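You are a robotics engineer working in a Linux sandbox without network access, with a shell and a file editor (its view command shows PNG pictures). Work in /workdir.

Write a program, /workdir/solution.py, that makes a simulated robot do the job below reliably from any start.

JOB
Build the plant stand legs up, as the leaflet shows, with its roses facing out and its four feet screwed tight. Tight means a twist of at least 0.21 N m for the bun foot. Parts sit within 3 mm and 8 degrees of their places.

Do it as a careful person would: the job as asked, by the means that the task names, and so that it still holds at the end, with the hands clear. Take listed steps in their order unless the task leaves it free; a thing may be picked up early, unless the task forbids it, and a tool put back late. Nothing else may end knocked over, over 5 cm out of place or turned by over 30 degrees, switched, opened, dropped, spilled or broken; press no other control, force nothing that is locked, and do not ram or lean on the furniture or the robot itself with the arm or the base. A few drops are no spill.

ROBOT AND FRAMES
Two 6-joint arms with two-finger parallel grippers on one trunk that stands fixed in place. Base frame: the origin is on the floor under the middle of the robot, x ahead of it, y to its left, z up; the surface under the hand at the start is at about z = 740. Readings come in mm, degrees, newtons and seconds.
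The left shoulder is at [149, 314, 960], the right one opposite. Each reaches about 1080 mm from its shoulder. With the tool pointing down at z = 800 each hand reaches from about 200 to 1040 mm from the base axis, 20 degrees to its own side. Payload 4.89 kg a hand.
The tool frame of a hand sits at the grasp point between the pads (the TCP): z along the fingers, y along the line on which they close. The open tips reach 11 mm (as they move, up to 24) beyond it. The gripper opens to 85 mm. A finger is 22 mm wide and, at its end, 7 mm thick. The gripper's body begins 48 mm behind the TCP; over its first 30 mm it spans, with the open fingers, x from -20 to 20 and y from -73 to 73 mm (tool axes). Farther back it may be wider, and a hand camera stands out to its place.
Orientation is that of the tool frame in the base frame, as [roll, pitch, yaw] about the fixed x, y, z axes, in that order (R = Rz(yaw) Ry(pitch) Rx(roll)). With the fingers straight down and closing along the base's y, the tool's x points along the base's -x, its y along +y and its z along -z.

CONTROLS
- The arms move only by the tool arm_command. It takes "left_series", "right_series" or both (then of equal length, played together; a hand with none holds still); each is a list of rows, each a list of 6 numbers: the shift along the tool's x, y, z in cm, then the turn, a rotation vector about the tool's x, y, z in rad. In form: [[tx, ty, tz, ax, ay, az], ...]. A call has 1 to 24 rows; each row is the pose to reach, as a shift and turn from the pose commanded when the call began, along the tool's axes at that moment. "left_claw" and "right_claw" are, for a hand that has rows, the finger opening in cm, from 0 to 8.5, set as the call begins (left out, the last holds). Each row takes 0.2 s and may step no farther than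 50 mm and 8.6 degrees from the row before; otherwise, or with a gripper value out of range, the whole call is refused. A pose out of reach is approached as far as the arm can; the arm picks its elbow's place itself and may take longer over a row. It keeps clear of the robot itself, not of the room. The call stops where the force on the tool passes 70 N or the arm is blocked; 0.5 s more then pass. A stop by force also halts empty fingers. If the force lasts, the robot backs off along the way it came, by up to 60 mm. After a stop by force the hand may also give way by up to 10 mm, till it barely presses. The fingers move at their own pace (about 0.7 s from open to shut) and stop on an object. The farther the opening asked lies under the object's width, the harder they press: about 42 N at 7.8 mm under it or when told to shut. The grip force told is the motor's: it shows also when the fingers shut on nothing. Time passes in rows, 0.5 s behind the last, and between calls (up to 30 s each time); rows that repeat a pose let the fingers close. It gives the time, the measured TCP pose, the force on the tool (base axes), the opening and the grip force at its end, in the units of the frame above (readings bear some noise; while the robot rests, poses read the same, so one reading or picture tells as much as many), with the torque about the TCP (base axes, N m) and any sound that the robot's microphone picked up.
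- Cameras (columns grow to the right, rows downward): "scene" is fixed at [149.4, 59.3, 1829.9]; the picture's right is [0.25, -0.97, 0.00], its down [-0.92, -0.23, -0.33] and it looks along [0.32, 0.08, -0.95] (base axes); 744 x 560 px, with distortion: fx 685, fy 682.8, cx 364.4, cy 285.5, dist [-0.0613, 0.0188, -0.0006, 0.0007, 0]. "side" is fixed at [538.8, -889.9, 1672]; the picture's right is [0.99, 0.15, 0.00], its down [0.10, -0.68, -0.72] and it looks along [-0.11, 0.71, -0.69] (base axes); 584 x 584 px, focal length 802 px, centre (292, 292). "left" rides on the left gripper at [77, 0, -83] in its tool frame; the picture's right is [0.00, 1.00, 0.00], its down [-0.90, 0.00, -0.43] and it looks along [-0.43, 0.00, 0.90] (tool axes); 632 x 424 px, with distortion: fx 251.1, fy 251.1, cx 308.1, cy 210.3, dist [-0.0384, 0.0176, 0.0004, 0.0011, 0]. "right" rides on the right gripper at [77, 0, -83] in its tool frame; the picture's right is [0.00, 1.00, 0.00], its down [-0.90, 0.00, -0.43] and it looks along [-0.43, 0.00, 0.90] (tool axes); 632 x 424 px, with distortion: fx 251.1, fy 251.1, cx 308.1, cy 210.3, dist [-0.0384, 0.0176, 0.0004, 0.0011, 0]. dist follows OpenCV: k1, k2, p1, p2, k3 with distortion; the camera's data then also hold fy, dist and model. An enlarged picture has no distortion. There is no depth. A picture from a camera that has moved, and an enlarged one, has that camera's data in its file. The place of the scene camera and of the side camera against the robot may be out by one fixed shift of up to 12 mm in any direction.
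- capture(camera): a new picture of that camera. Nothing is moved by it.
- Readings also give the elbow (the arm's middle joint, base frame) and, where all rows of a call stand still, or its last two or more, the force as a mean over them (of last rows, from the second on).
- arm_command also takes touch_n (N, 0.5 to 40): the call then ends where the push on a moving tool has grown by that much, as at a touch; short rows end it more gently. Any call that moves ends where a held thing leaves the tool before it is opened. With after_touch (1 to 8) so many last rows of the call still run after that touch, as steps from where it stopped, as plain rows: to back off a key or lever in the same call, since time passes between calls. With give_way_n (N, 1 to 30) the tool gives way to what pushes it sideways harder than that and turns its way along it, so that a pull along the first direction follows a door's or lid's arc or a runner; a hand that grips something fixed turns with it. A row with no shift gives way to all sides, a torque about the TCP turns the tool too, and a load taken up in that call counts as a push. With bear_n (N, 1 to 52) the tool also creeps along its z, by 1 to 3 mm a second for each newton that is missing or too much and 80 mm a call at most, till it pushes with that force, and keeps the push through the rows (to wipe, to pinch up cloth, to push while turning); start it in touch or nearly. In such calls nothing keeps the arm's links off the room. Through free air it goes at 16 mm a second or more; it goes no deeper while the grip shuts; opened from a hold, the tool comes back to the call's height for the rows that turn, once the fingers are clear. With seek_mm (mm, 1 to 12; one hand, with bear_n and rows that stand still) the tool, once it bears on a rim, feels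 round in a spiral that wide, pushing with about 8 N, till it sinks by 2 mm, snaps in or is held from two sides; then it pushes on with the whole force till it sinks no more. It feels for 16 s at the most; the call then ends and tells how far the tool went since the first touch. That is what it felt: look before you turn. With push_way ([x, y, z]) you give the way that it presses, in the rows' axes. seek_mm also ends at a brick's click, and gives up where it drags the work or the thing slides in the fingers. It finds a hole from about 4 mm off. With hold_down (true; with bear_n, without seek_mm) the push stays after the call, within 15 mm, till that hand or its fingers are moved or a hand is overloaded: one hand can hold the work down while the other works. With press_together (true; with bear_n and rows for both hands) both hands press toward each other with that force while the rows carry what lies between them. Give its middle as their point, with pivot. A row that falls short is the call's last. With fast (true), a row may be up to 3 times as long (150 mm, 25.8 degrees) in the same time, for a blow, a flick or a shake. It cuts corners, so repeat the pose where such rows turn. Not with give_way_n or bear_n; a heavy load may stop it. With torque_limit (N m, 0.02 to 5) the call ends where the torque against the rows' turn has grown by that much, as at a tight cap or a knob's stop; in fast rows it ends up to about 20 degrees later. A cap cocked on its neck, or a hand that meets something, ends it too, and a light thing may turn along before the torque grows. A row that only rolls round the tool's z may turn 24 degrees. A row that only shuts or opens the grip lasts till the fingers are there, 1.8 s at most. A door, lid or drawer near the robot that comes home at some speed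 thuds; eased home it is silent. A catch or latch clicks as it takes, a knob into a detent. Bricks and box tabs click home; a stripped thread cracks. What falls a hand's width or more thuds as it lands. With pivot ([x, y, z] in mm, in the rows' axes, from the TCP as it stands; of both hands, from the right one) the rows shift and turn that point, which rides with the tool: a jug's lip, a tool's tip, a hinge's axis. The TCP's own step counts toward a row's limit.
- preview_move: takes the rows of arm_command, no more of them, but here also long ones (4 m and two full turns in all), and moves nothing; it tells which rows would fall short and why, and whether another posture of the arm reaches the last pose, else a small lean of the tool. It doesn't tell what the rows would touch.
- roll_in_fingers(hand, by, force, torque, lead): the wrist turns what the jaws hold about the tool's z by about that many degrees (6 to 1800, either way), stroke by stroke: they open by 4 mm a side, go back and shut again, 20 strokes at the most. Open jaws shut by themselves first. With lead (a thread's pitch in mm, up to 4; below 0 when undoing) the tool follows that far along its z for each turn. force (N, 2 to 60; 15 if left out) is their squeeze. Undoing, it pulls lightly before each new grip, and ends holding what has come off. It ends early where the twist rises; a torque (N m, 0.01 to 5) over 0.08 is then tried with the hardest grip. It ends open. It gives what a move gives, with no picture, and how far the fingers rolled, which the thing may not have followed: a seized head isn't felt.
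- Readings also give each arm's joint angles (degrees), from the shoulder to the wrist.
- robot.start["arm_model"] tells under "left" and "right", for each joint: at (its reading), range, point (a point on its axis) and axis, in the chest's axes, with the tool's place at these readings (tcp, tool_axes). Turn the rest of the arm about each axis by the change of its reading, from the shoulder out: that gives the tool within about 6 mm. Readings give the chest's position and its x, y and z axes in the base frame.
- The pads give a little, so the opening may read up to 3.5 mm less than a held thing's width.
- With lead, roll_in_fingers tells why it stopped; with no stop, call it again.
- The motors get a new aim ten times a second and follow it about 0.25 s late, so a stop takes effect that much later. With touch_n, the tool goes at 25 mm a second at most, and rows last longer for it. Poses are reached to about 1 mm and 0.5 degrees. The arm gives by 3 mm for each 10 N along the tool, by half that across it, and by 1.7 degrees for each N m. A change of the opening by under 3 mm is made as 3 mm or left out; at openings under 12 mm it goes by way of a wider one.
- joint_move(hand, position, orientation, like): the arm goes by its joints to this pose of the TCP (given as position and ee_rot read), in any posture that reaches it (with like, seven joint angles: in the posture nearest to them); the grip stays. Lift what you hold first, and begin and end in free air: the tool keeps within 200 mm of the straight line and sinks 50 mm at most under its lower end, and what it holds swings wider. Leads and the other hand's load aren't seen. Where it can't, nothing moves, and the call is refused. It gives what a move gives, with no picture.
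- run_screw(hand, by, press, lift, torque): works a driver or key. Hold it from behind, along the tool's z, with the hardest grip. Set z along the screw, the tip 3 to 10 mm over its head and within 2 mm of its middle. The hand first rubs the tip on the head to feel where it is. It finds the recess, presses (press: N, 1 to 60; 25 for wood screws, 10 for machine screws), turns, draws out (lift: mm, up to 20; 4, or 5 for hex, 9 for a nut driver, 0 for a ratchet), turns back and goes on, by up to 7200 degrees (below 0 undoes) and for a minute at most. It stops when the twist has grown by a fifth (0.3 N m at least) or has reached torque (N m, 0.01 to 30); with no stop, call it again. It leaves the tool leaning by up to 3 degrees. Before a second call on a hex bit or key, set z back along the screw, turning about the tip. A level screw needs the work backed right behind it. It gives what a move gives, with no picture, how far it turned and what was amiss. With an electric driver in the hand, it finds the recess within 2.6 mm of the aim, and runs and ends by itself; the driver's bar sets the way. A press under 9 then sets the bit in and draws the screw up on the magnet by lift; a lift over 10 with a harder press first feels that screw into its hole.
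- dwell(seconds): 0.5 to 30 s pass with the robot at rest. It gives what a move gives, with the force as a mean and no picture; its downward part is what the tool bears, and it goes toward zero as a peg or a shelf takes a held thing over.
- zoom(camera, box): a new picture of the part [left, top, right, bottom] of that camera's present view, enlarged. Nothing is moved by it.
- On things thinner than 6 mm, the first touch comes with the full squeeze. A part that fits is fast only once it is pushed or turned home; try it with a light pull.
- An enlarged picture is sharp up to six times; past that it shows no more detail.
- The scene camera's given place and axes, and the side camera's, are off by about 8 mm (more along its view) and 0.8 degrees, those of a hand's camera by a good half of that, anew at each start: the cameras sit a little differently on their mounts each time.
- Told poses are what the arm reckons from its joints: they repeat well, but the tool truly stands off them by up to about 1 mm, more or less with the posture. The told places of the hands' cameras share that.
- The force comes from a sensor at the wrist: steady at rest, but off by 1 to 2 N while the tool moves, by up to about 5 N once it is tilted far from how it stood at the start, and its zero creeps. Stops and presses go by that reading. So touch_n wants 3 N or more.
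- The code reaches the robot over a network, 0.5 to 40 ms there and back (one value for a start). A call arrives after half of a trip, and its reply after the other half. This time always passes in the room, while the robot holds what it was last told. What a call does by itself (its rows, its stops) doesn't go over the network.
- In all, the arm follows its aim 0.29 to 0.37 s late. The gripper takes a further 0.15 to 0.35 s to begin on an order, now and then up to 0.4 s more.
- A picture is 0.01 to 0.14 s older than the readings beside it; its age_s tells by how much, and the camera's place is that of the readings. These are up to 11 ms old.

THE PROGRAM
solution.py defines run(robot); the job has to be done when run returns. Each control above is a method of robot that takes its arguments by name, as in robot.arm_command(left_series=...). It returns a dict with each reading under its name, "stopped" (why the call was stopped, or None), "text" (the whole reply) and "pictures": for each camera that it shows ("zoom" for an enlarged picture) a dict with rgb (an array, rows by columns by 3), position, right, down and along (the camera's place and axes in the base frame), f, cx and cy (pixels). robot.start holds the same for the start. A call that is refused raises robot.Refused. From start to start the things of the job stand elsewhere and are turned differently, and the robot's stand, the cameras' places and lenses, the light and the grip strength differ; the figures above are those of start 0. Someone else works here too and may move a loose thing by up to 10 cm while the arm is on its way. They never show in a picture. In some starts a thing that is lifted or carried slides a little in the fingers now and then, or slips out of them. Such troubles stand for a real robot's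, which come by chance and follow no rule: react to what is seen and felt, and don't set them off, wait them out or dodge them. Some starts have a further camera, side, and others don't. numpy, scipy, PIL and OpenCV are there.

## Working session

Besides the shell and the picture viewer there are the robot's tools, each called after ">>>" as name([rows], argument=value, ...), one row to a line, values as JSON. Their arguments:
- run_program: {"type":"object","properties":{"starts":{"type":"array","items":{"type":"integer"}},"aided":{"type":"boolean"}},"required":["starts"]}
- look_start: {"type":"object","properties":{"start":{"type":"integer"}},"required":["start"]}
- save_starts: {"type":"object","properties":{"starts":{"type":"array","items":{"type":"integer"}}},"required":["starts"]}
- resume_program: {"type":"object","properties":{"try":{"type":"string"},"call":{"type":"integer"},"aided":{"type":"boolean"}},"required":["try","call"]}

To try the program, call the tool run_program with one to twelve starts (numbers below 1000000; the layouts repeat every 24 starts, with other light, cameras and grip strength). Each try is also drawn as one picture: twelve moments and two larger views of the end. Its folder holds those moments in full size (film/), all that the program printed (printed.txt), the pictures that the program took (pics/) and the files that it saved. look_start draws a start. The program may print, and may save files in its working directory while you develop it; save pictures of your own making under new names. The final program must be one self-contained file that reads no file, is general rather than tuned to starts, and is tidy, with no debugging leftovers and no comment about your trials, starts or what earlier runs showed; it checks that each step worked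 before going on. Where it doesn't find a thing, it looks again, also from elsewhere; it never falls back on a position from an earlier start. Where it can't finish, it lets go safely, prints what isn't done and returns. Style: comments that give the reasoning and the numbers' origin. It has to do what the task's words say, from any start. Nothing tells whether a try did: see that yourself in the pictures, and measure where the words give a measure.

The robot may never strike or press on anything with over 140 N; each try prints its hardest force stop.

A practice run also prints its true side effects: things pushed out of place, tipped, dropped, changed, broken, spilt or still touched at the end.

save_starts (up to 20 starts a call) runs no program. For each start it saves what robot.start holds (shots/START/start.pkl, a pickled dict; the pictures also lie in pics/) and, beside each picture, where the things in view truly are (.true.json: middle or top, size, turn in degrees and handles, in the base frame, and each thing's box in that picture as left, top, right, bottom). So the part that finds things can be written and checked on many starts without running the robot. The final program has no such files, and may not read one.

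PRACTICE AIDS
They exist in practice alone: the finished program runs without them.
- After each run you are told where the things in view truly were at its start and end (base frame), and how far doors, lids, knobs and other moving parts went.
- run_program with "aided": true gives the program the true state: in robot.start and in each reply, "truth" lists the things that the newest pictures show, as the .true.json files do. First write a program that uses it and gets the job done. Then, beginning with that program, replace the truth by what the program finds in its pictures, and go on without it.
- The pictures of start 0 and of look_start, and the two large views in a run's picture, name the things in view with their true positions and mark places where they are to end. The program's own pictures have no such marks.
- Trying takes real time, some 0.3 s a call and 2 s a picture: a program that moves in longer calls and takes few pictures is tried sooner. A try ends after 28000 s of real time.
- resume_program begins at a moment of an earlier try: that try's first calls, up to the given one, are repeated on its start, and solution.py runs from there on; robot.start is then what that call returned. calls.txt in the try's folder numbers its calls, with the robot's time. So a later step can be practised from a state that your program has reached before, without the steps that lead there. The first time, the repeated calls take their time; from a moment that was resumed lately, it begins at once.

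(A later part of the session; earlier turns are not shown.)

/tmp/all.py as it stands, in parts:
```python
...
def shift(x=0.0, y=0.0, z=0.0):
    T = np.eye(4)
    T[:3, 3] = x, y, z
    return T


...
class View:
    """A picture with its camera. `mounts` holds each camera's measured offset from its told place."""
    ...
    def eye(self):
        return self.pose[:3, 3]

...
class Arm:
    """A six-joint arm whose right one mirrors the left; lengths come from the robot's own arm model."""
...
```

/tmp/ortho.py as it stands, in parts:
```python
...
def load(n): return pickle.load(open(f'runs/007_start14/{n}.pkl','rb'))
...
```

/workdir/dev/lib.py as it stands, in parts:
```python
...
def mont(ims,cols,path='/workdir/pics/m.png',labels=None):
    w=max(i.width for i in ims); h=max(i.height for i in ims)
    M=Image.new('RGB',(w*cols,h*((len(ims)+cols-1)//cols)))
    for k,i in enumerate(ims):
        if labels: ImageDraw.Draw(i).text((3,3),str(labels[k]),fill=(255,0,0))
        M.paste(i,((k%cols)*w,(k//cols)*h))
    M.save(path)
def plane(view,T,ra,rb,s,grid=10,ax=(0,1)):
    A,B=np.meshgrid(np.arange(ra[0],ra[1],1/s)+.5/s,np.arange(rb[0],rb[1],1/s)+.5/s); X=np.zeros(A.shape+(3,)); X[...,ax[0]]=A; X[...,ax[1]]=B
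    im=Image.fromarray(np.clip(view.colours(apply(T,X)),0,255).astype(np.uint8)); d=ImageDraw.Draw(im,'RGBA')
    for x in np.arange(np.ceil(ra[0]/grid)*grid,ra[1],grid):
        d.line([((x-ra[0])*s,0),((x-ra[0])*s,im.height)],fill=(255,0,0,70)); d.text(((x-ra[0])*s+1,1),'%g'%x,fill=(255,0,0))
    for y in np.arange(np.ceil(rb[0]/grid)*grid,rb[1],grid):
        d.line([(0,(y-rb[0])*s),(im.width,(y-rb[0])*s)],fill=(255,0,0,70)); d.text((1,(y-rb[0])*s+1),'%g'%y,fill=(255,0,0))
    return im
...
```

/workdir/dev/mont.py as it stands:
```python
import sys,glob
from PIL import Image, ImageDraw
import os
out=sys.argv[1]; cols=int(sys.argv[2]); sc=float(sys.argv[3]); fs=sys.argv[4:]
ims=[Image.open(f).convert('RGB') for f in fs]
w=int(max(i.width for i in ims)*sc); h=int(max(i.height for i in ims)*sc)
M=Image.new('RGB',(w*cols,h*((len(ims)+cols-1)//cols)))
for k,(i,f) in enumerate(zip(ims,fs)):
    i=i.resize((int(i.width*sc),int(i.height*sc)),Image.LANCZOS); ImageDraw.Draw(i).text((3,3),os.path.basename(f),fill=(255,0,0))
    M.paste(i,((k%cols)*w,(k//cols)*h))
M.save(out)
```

View /workdir/pics/all0.png

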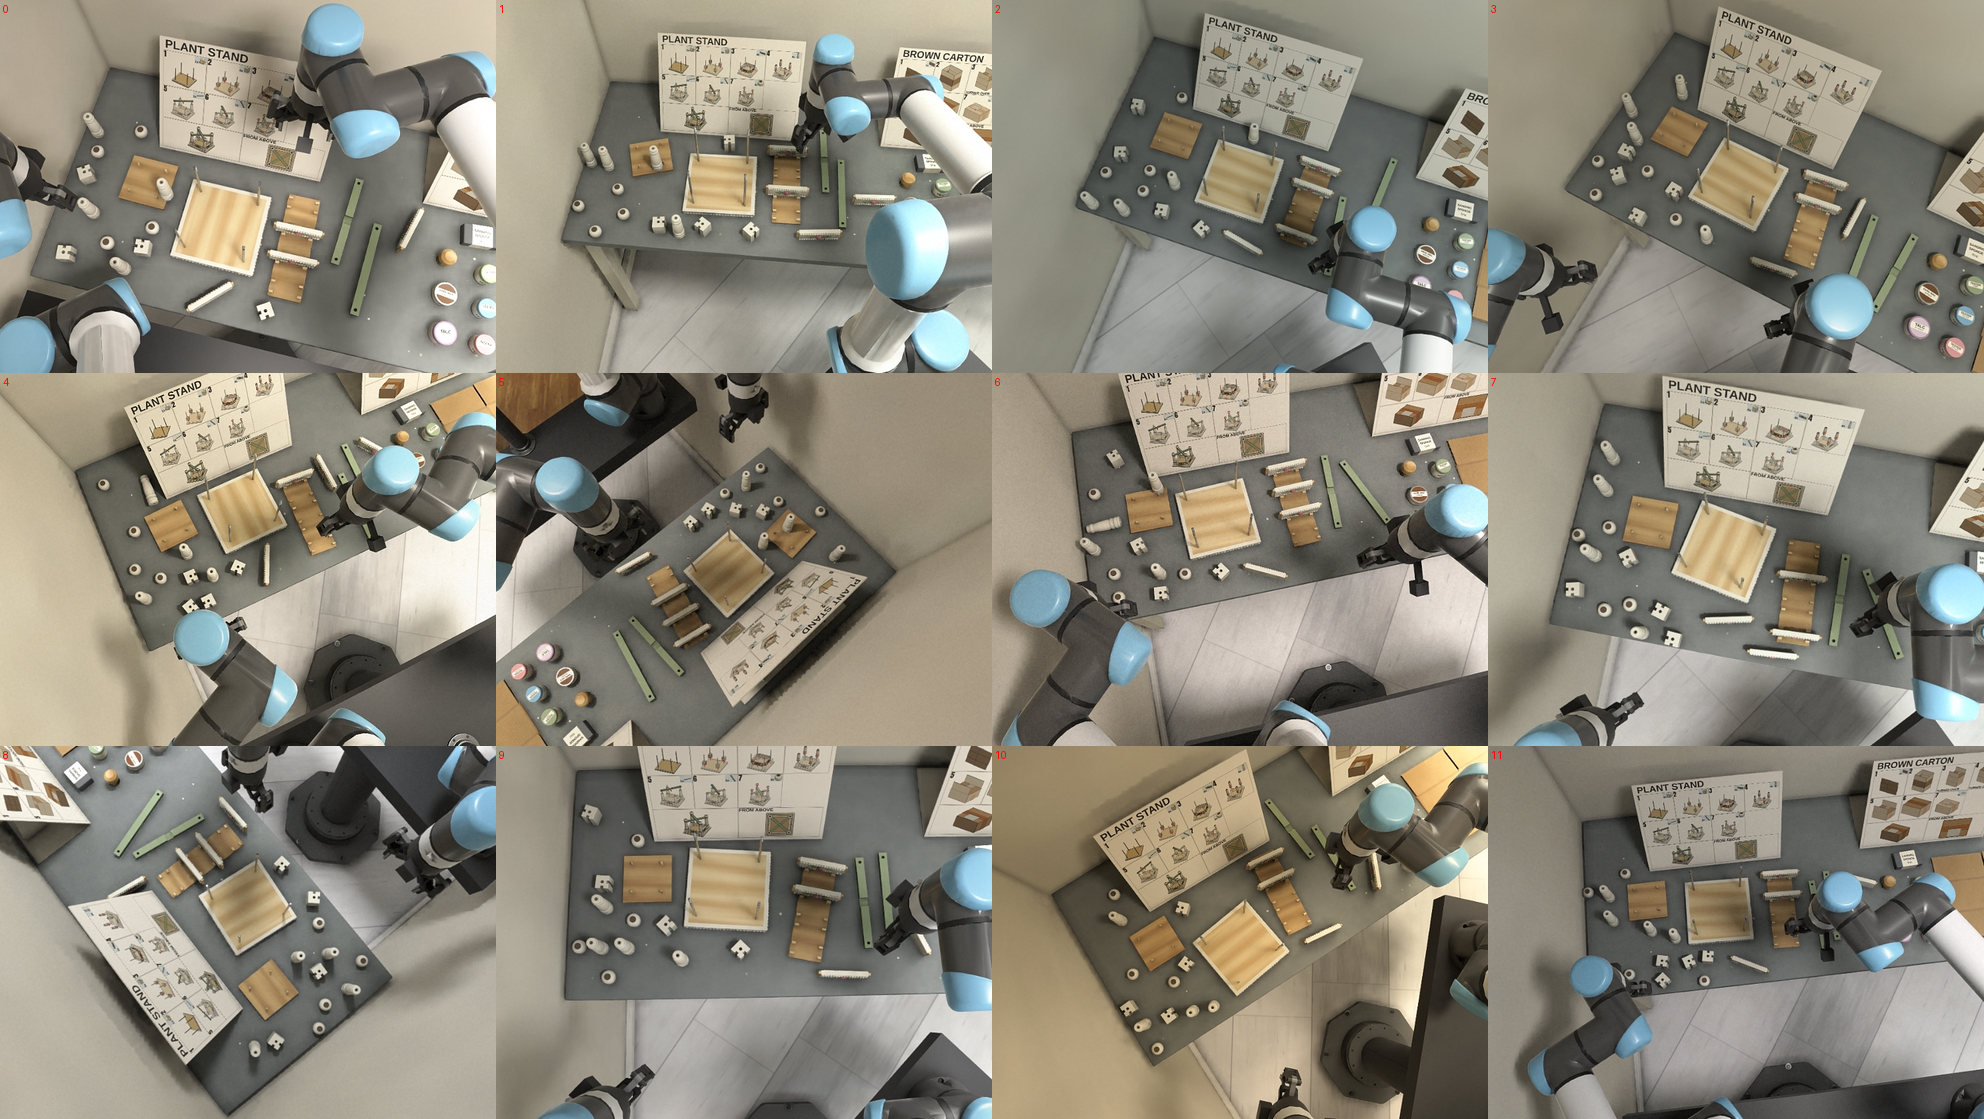

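View /workdir/pics/all1.png

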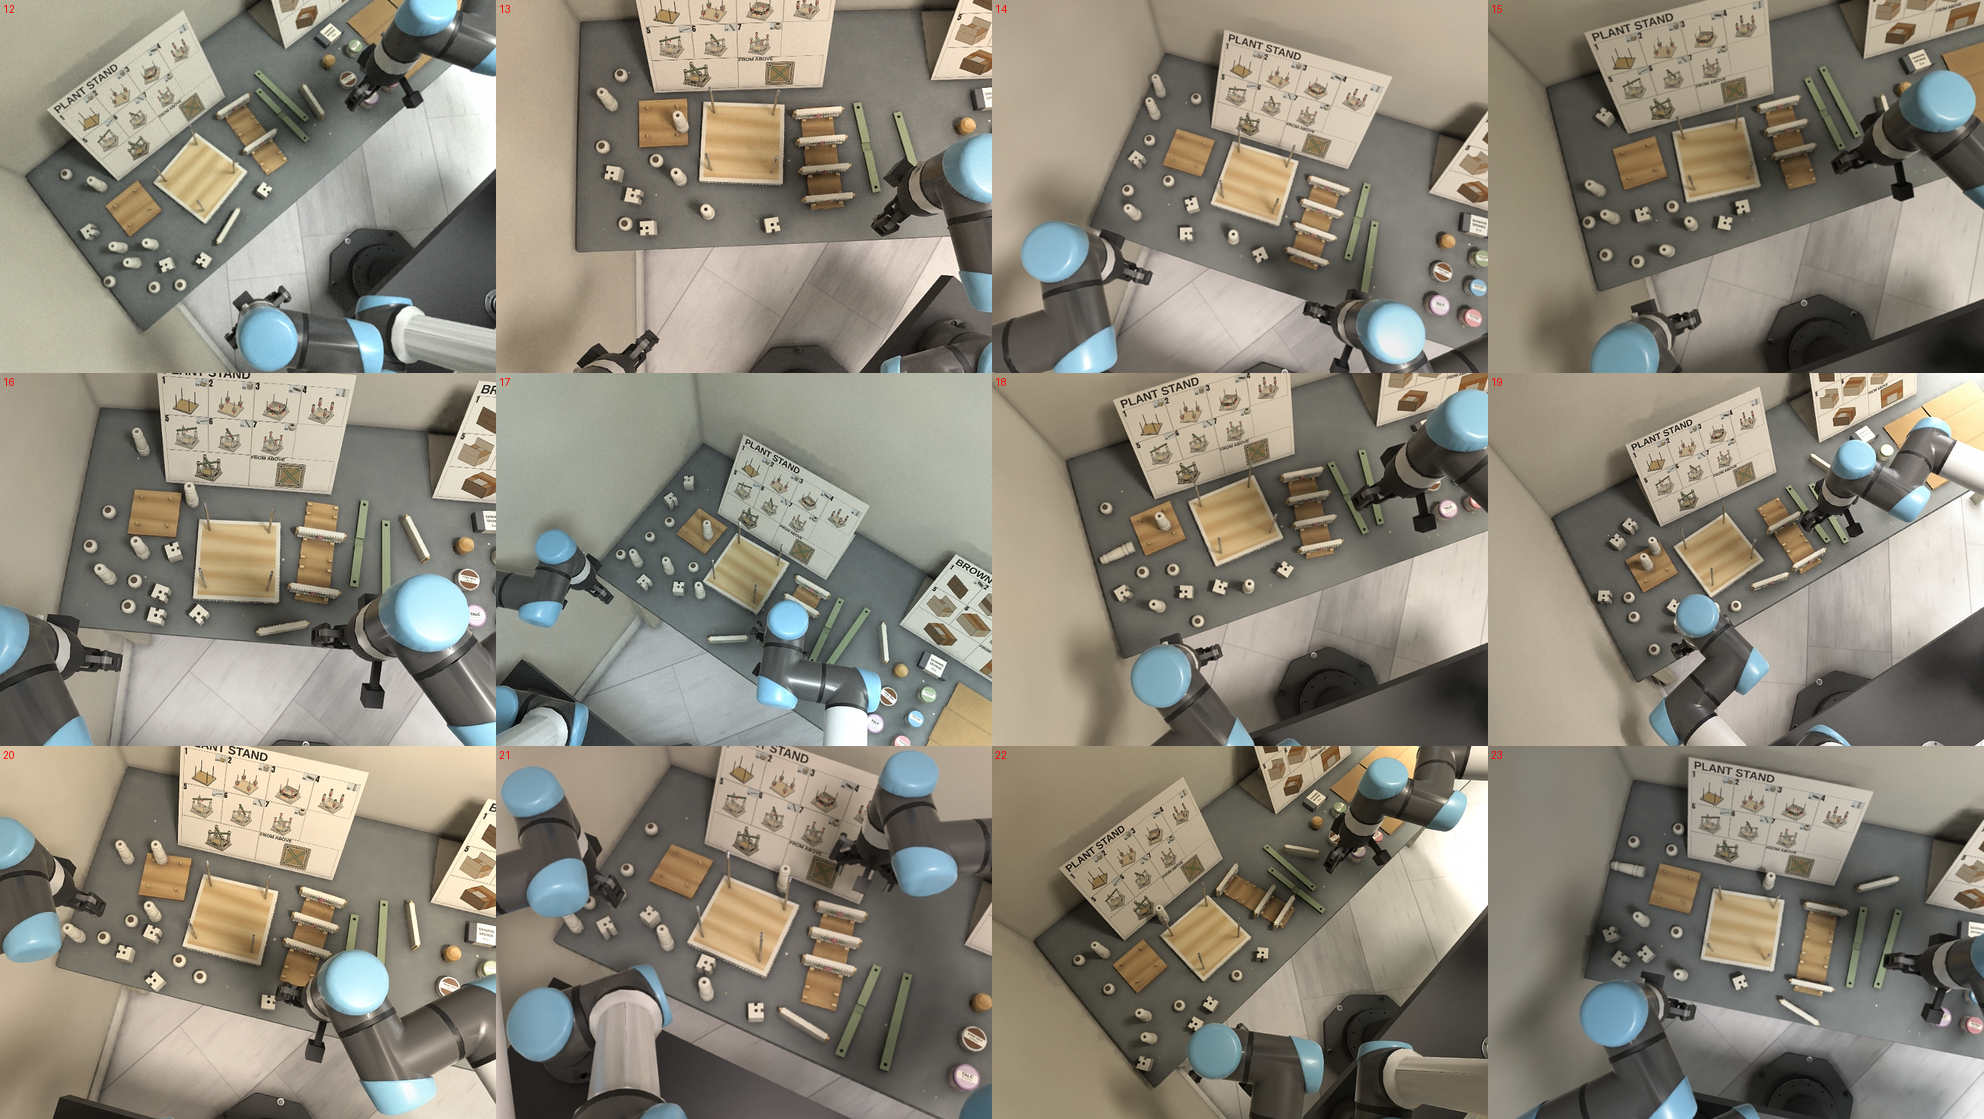

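```bash
cd /workdir && python3 - <<'E'
import sys; sys.path.insert(0,'dev')
from lib import *
s=pickle.load(open('shots/0/start.pkl','rb'))
a=Arm('left',s); print(a.base,a.upper,a.fore,a.wrist,a.tool,a.offsets,a.limits)
print(s['arm_model']['left'])
for f in ['scene','s0','s0_tip0','b0']:
    p,r=pickle.load(open(f'runs/007_start14/{f}.pkl','rb')); print(f,{k:(v if k!='rgb' else v.shape) for k,v in p.items()})
E
sed -n 1,60p runs/007_start14/printed.txt | cut -c1-220; cat runs/007_start14/calls.txt | head -20 | cut -c1-200
```

```text
[ 60.1 419.9 960. ] 425.0072996918566 392.03425481415445 99.98215 242.12698 [   0.   -137.98 -137.98   -7.     -7.05 -134.03 -133.96] [[-164.  164.]
 [ -89.  106.]
 [  16.  158.]
 [ -60.  267.]
 [  25.  155.]
 [-169.  169.]]
{'at': [-40.05, -39.03, 0.0, 129.79, 90.77, 90.01, -39.99], 'range': [[-170.0, 170.0], [-95.0, 112.0], [0.0, 0.0], [2.0, 164.0], [-66.0, 273.0], [-170.0, 170.0], [-175.0, 175.0]], 'point': [[60.0, 420.0, 0.0], [148.8, 314.4, 0.0], [148.8, 314.4, 0.0], [-140.4, 242.4, 330.1], [159.7, 494.6, 325.0], [241.4, 397.4, 325.0], [317.9, 461.8, 225.0]], 'axis': [[0.0, 0.0, -1.0], [-0.6435, 0.7655, 0.0], [0.0, 0.0, 0.0], [-0.6435, 0.7655, 0.0], [0.6435, -0.7655, 0.0], [0.7655, 0.6435, 0.0002], [-0.0001, -0.0003, 1.0]], 'slides': [False, False, False, False, False, False, False], 'tcp': [318.0, 461.8, 82.9], 'tool_axes': [[-1.0, -0.0011, -0.0001], [-0.0011, 1.0, 0.0003], [0.0001, 0.0003, -1.0]]}
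scene {'position': array([ 444.8,  284.1, 1809.3]), 'right': array([ 0.31, -0.95,  0.  ]), 'down': array([-0.92, -0.3 , -0.27]), 'along': array([ 0.25,  0.08, -0.96]), 'f': 579.7, 'cx': 364.4, 'cy': 285.5, 'fy': 577.8, 'dist': array([-0.06,  0.02, -0.  ,  0.  ,  0.  ]), 'model': 'radial', 'age_s': 0.039, 'rgb': (560, 744, 3)}
s0 {'position': array([ 663.3,  333.5, 1094.3]), 'right': array([ 0.,  1., -0.]), 'down': array([0.9 , 0.  , 0.43]), 'along': array([ 0.43, -0.  , -0.9 ]), 'f': 390.2, 'cx': 316.5, 'cy': 257.3, 'age_s': 0.035, 'rgb': (421, 632, 3)}
s0_tip0 {'position': array([ 663.4,  333.6, 1094.3]), 'right': array([ 0.,  1., -0.]), 'down': array([0.9 , 0.  , 0.43]), 'along': array([ 0.43, -0.  , -0.9 ]), 'f': 1455.4, 'cx': 897.3, 'cy': 655.5, 'age_s': 0.038, 'rgb': (421, 632, 3)}
b0 {'position': array([494.6, 464.2, 933.8]), 'right': array([-0.01,  1.  ,  0.  ]), 'down': array([0.9 , 0.  , 0.43]), 'along': array([ 0.43,  0.01, -0.9 ]), 'f': 991.4, 'cx': 319.8, 'cy': 271.1, 'age_s': 0.048, 'rgb': (421, 632, 3)}
arm_command {} real 0.77 t 1.9 stopped None []
   err [ 0.3 -0.4 -0.1] [-0.2  0.1  0. ] [-1.7, -6.1, 0.0, 109.4, 103.2, 90.2, -1.7] F [-0.6, -0.5, 0.0]
arm_command {} real 0.36 t 2.8 stopped None []
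   err [-0.4  0.7  0.1] [ 0.   0.1 -0. ] [-2.0, -6.1, 0.0, 109.4, 103.3, 90.0, -1.9] F [-0.9, -0.8, 0.1]
arm_command {} real 0.59 t 4.3 stopped None []
   err [0.6 0.3 0.2] [-0.1  0.  -0. ] [27.5, 13.1, 0.0, 96.6, 109.7, 89.9, 27.5] F [0.2, 0.2, 0.1]
arm_command {} real 0.36 t 5.2 stopped None []
   err [-0.8 -0.5 -0.2] [ 0.  0. -0.] [27.4, 13.2, 0.0, 96.4, 109.6, 90.0, 27.5] F [0.0, 0.2, 0.0]
arm_command {} real 1.52 t 8.3 stopped None []
   err [-0.1  0.3 -0.2] [-0.1  0.  -0.1] [27.5, 13.1, 0.0, 96.4, 109.5, 89.9, -62.7] F [-0.1, 0.4, 0.2]
arm_command {} real 0.39 t 9.2 stopped None []
   err [-0.1  0.3 -0.1] [-0.1  0.  -0.1] [27.5, 13.1, 0.0, 96.5, 109.5, 89.9, -62.6] F [-0.1, 0.1, 0.3]
arm_command {} real 0.95 t 11.7 stopped None []
   err [ 0.46 -0.2   0.89] [0.18 0.2  0.09] [13.4, 7.0, 0.0, 112.3, 145.3, 28.8, -60.9] F [-2.8, 1.0, 2.0]
arm_command {} real 0.66 t 12.6 stopped None []
   err [-0.1  -0.3  -0.49] [ 0.09 -0.    0.04] [13.2, 6.9, 0.0, 112.3, 144.9, 28.6, -61.2] F [-2.9, 0.9, 1.7]
capture {'camera': 'right'} real 0.53 t 12.6 stopped None ['right']
zoom {'camera': 'right', 'box': [119.43192955464878, 115.22874507591527, 470.54304066575986, 350.78430063147084]} real 0.54 t 12.6 stopped None ['zoom']
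arm_command {} real 1.21 t 16.1 stopped None []
   err [0.3 0.3 0. ] [-0.2 -0.1  0.2] [-1.9, -6.2, 0.0, 109.6, 103.6, 89.9, -92.2] F [0.1, -0.9, 0.1]
arm_command {} real 0.35 t 17.0 stopped None []
   err [ 0.2 -0.4  0. ] [-0.2 -0.1 -0.3] [-1.9, -6.3, 0.0, 109.7, 103.6, 89.9, -91.6] F [-0.1, -0.2, 0.0]
zoom {'camera': 'right', 'box': [133.05854453688107, 115.29904849531323, 484.16965564799216, 350.8546040508688]} real 0.72 t 17.0 stopped None ['zoom']
arm_command {'left_claw': 4.5} real 0.62 t 18.8 stopped None []
   err [-0.6  0.7 -0.1] [ 0.3 -0.3  0.2] [-1.9, -5.9, 0.0, 109.2, 103.0, 89.8, -92.1] F [-0.4, -0.3, -0.1]
arm_command {} real 0.35 t 19.7 stopped None []
   err [-0.1 -0.6 -0.1] [-0.1  0.4 -0.3] [-1.6, -6.2, 0.0, 109.6, 103.4, 90.4, -91.3] F [-0.7, -0.2, -0.3]
zoom {'camera': 'right', 'box': [132.99040504674292, 115.29903766070552, 484.101516157854, 350.85459321626104]} real 0.51 t 19.7 stopped None ['zoom']
arm_command {'left_claw': 1.6} real 0.64 t 21.4 stopped None []
   err [ 0.7  0.5 -0.1] [-0.2 -0.1  0.2] [-1.9, -6.2, 0.0, 109.6, 103.6, 89.9, -92.1] F [-0.6, -0.7, 0.0]
arm_command {} real 0.35 t 22.3 stopped None []
   err [-0.1 -0.8  0. ] [ 0.3 -0.3  0.2] [-2.0, -6.1, 0.0, 109.4, 103.0, 89.8, -92.1] F [-0.3, -0.5, 0.2]
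zoom {'camera': 'right', 'box': [133.05854453688107, 115.29904849531323, 484.16965564799216, 350.8546040508688]} real 0.70 t 22.3 stopped None ['zoom']
arm_command {'left_claw': 8.5} real 1.21 t 25.6 stopped None []
   err [-0.2 -0.4 -0.2] [-0.2  0.  -0.4] [-1.7, -6.1, 0.0, 109.4, 103.4, 90.2, -1.3] F [-0.6, -0.3, 0.0]
arm_command {} real 0.37 t 26.5 stopped None []
   err [-0.2 -0.4 -0.1] [-0.2 -0.   0.1] [-1.7, -6.1, 0.0, 109.4, 103.4, 90.1, -1.8] F [-0.3, -0.2, 0.2]
arm_command {} real 0.95 t 29.0 stopped None []
   err [-0.6  0.4 -0.6] [ 0.4 -0.2 -0.1] [27.5, 12.9, 0.0, 96.8, 110.2, 90.0, -62.6] F [-0.2, 0.5, 0.5]
arm_command {} real 0.64 t 29.9 stopped None []
   err [ 0.5 -0.1  0.6] [-0.1  0.  -0.1] [27.4, 13.1, 0.0, 96.6, 109.6, 90.0, -62.7] F [-0.3, 0.2, 0.3]
arm_command {} real 1.14 t 33.0 stopped None []
   err [-0.2  0.2  0. ] [0.  0.  0.1] [27.5, 13.2, 0.0, 96.5, 109.6, 90.0, 27.6] F [-0.3, 0.0, 0.2]
arm_command {} real 0.35 t 33.9 stopped None []
   err [-0.2  0.3  0. ] [ 0. -0.  0.] [27.5, 13.2, 0.0, 96.5, 109.6, 90.0, 27.5] F [-0.4, -0.2, 0.3]
arm_command {} real 0.79 t 36.0 stopped None []
   err [-0.1 -0.1  0.6] [0.1 0.  0.1] [-4.0, 26.6, 0.0, 76.4, 103.0, 89.9, -4.1] F [-0.1, -0.3, 0.3]
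arm_command {} real 0.64 t 36.9 stopped None []
   err [ 0.3  0.  -0.8] [ 0.1 -0.2  0.1] [-4.0, 26.4, 0.0, 76.6, 103.2, 89.8, -4.1] F [0.3, -0.3, -0.5]
zoom {'camera': 'left', 'box': [110.93403154728298, 48.605676572896755, 505.934031547283, 313.60567657289675]} real 0.44 t 36.9 stopped None ['zoom']
zoom {'camera': 'left', 'box': [156.7117578965352, 99.29354189173591, 262.04509122986855, 169.9602085584026]} real 0.44 t 36.9 stopped None ['zoom']
zoom {'camera': 'left', 'box': [354.6147545649795, 98.99176601462219, 459.94808789831285, 169.65843268128887]} real 0.42 t 36.9 stopped None ['zoom']
zoom {'camera': 'left', 'box': [329.57518047754104, 251.3207080585336, 434.9085138108744, 321.98737472520025]} real 0.46 t 36.9 stopped None ['zoom']
zoom {'camera': 'left', 'box': [182.11609365185228, 251.3370848788903, 287.4494269851856, 322.00375154555695]} real 0.40 t 36.9 stopped None ['zoom']
arm_command {} real 1.28 t 40.8 stopped None []
   err [-0.4  0.4 -0.3] [ 0.1 -0.1 -0.2] [-3.8, 29.5, 0.0, 68.9, 98.3, 90.0, -93.6] F [-0.7, -0.3, 0.3]
arm_command {} real 0.37 t 41.7 stopped None []
   err [0.7 0.  1.1] [ 0.1 -0.1  0.2] [-3.9, 29.5, 0.0, 69.1, 98.5, 89.9, -94.2] F [0.1, 0.2, -0.1]
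zoom {'camera': 'left', 'box': [110.92061666462314, 26.24437764137531, 505.92061666462314, 291.2443776413753]} real 0.74 t 41.7 stopped None ['zoom']
zoom {'camera': 'left', 'box': [184.0109083059573, 220.7717225400675, 289.3442416392906, 291.43838920673414]} real 0.49 t 41.7 stopped None ['zoom']
1 1.9 s arm_command
2 2.8 s arm_command
3 4.3 s arm_command
4 5.2 s arm_command
5 8.3 s arm_command
6 9.2 s arm_command
7 11.7 s arm_command
8 12.6 s arm_command
9 12.6 s capture
10 12.8 s zoom
11 16.1 s arm_command
12 17.0 s arm_command
13 17.0 s zoom
14 18.8 s arm_command
15 19.7 s arm_command
16 19.7 s zoom
17 21.4 s arm_command
18 22.3 s arm_command
19 22.3 s zoom
20 25.6 s arm_command
```

```bash
cd /workdir && python3 dev/mont.py pics/m.png 3 1 runs/007_start14/leg0.png runs/007_start14/foot0.png runs/007_start14/ap0.png runs/006_start14/leg_a.png runs/007_start14/g_full.png runs/007_start14/g_x16.png
```

```text
(no output)
```

View /workdir/pics/m.png

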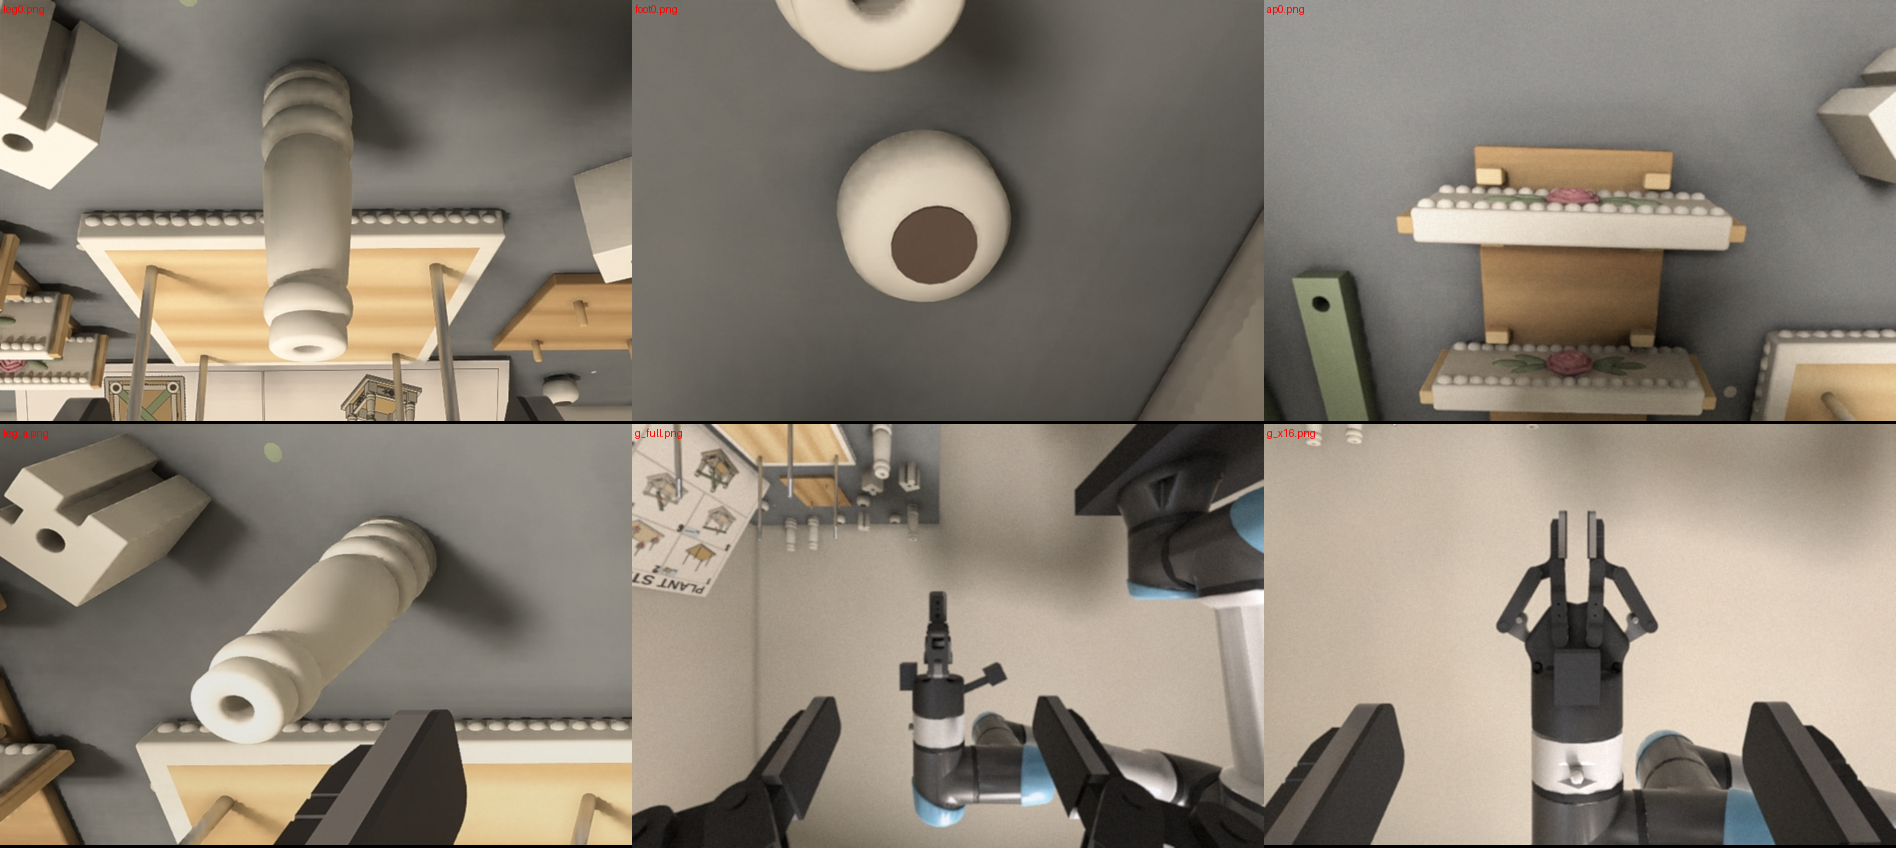

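```bash
cd /workdir && python3 - <<'E'
import sys; sys.path.insert(0,'dev')
from lib import *
M={c:np.eye(4) for c in('scene','left','right','side')}
ims=[]
for s in (5,4,12,22):
    st=pickle.load(open(f'shots/{s}/start.pkl','rb'))
    v=View('scene',st['pictures']['scene'],M)
    ims.append(plane(v,shift(0,0,800),(-300,400),(-700,700),0.6,100))
mont(ims,4)
E
```

```text
(no output)
```

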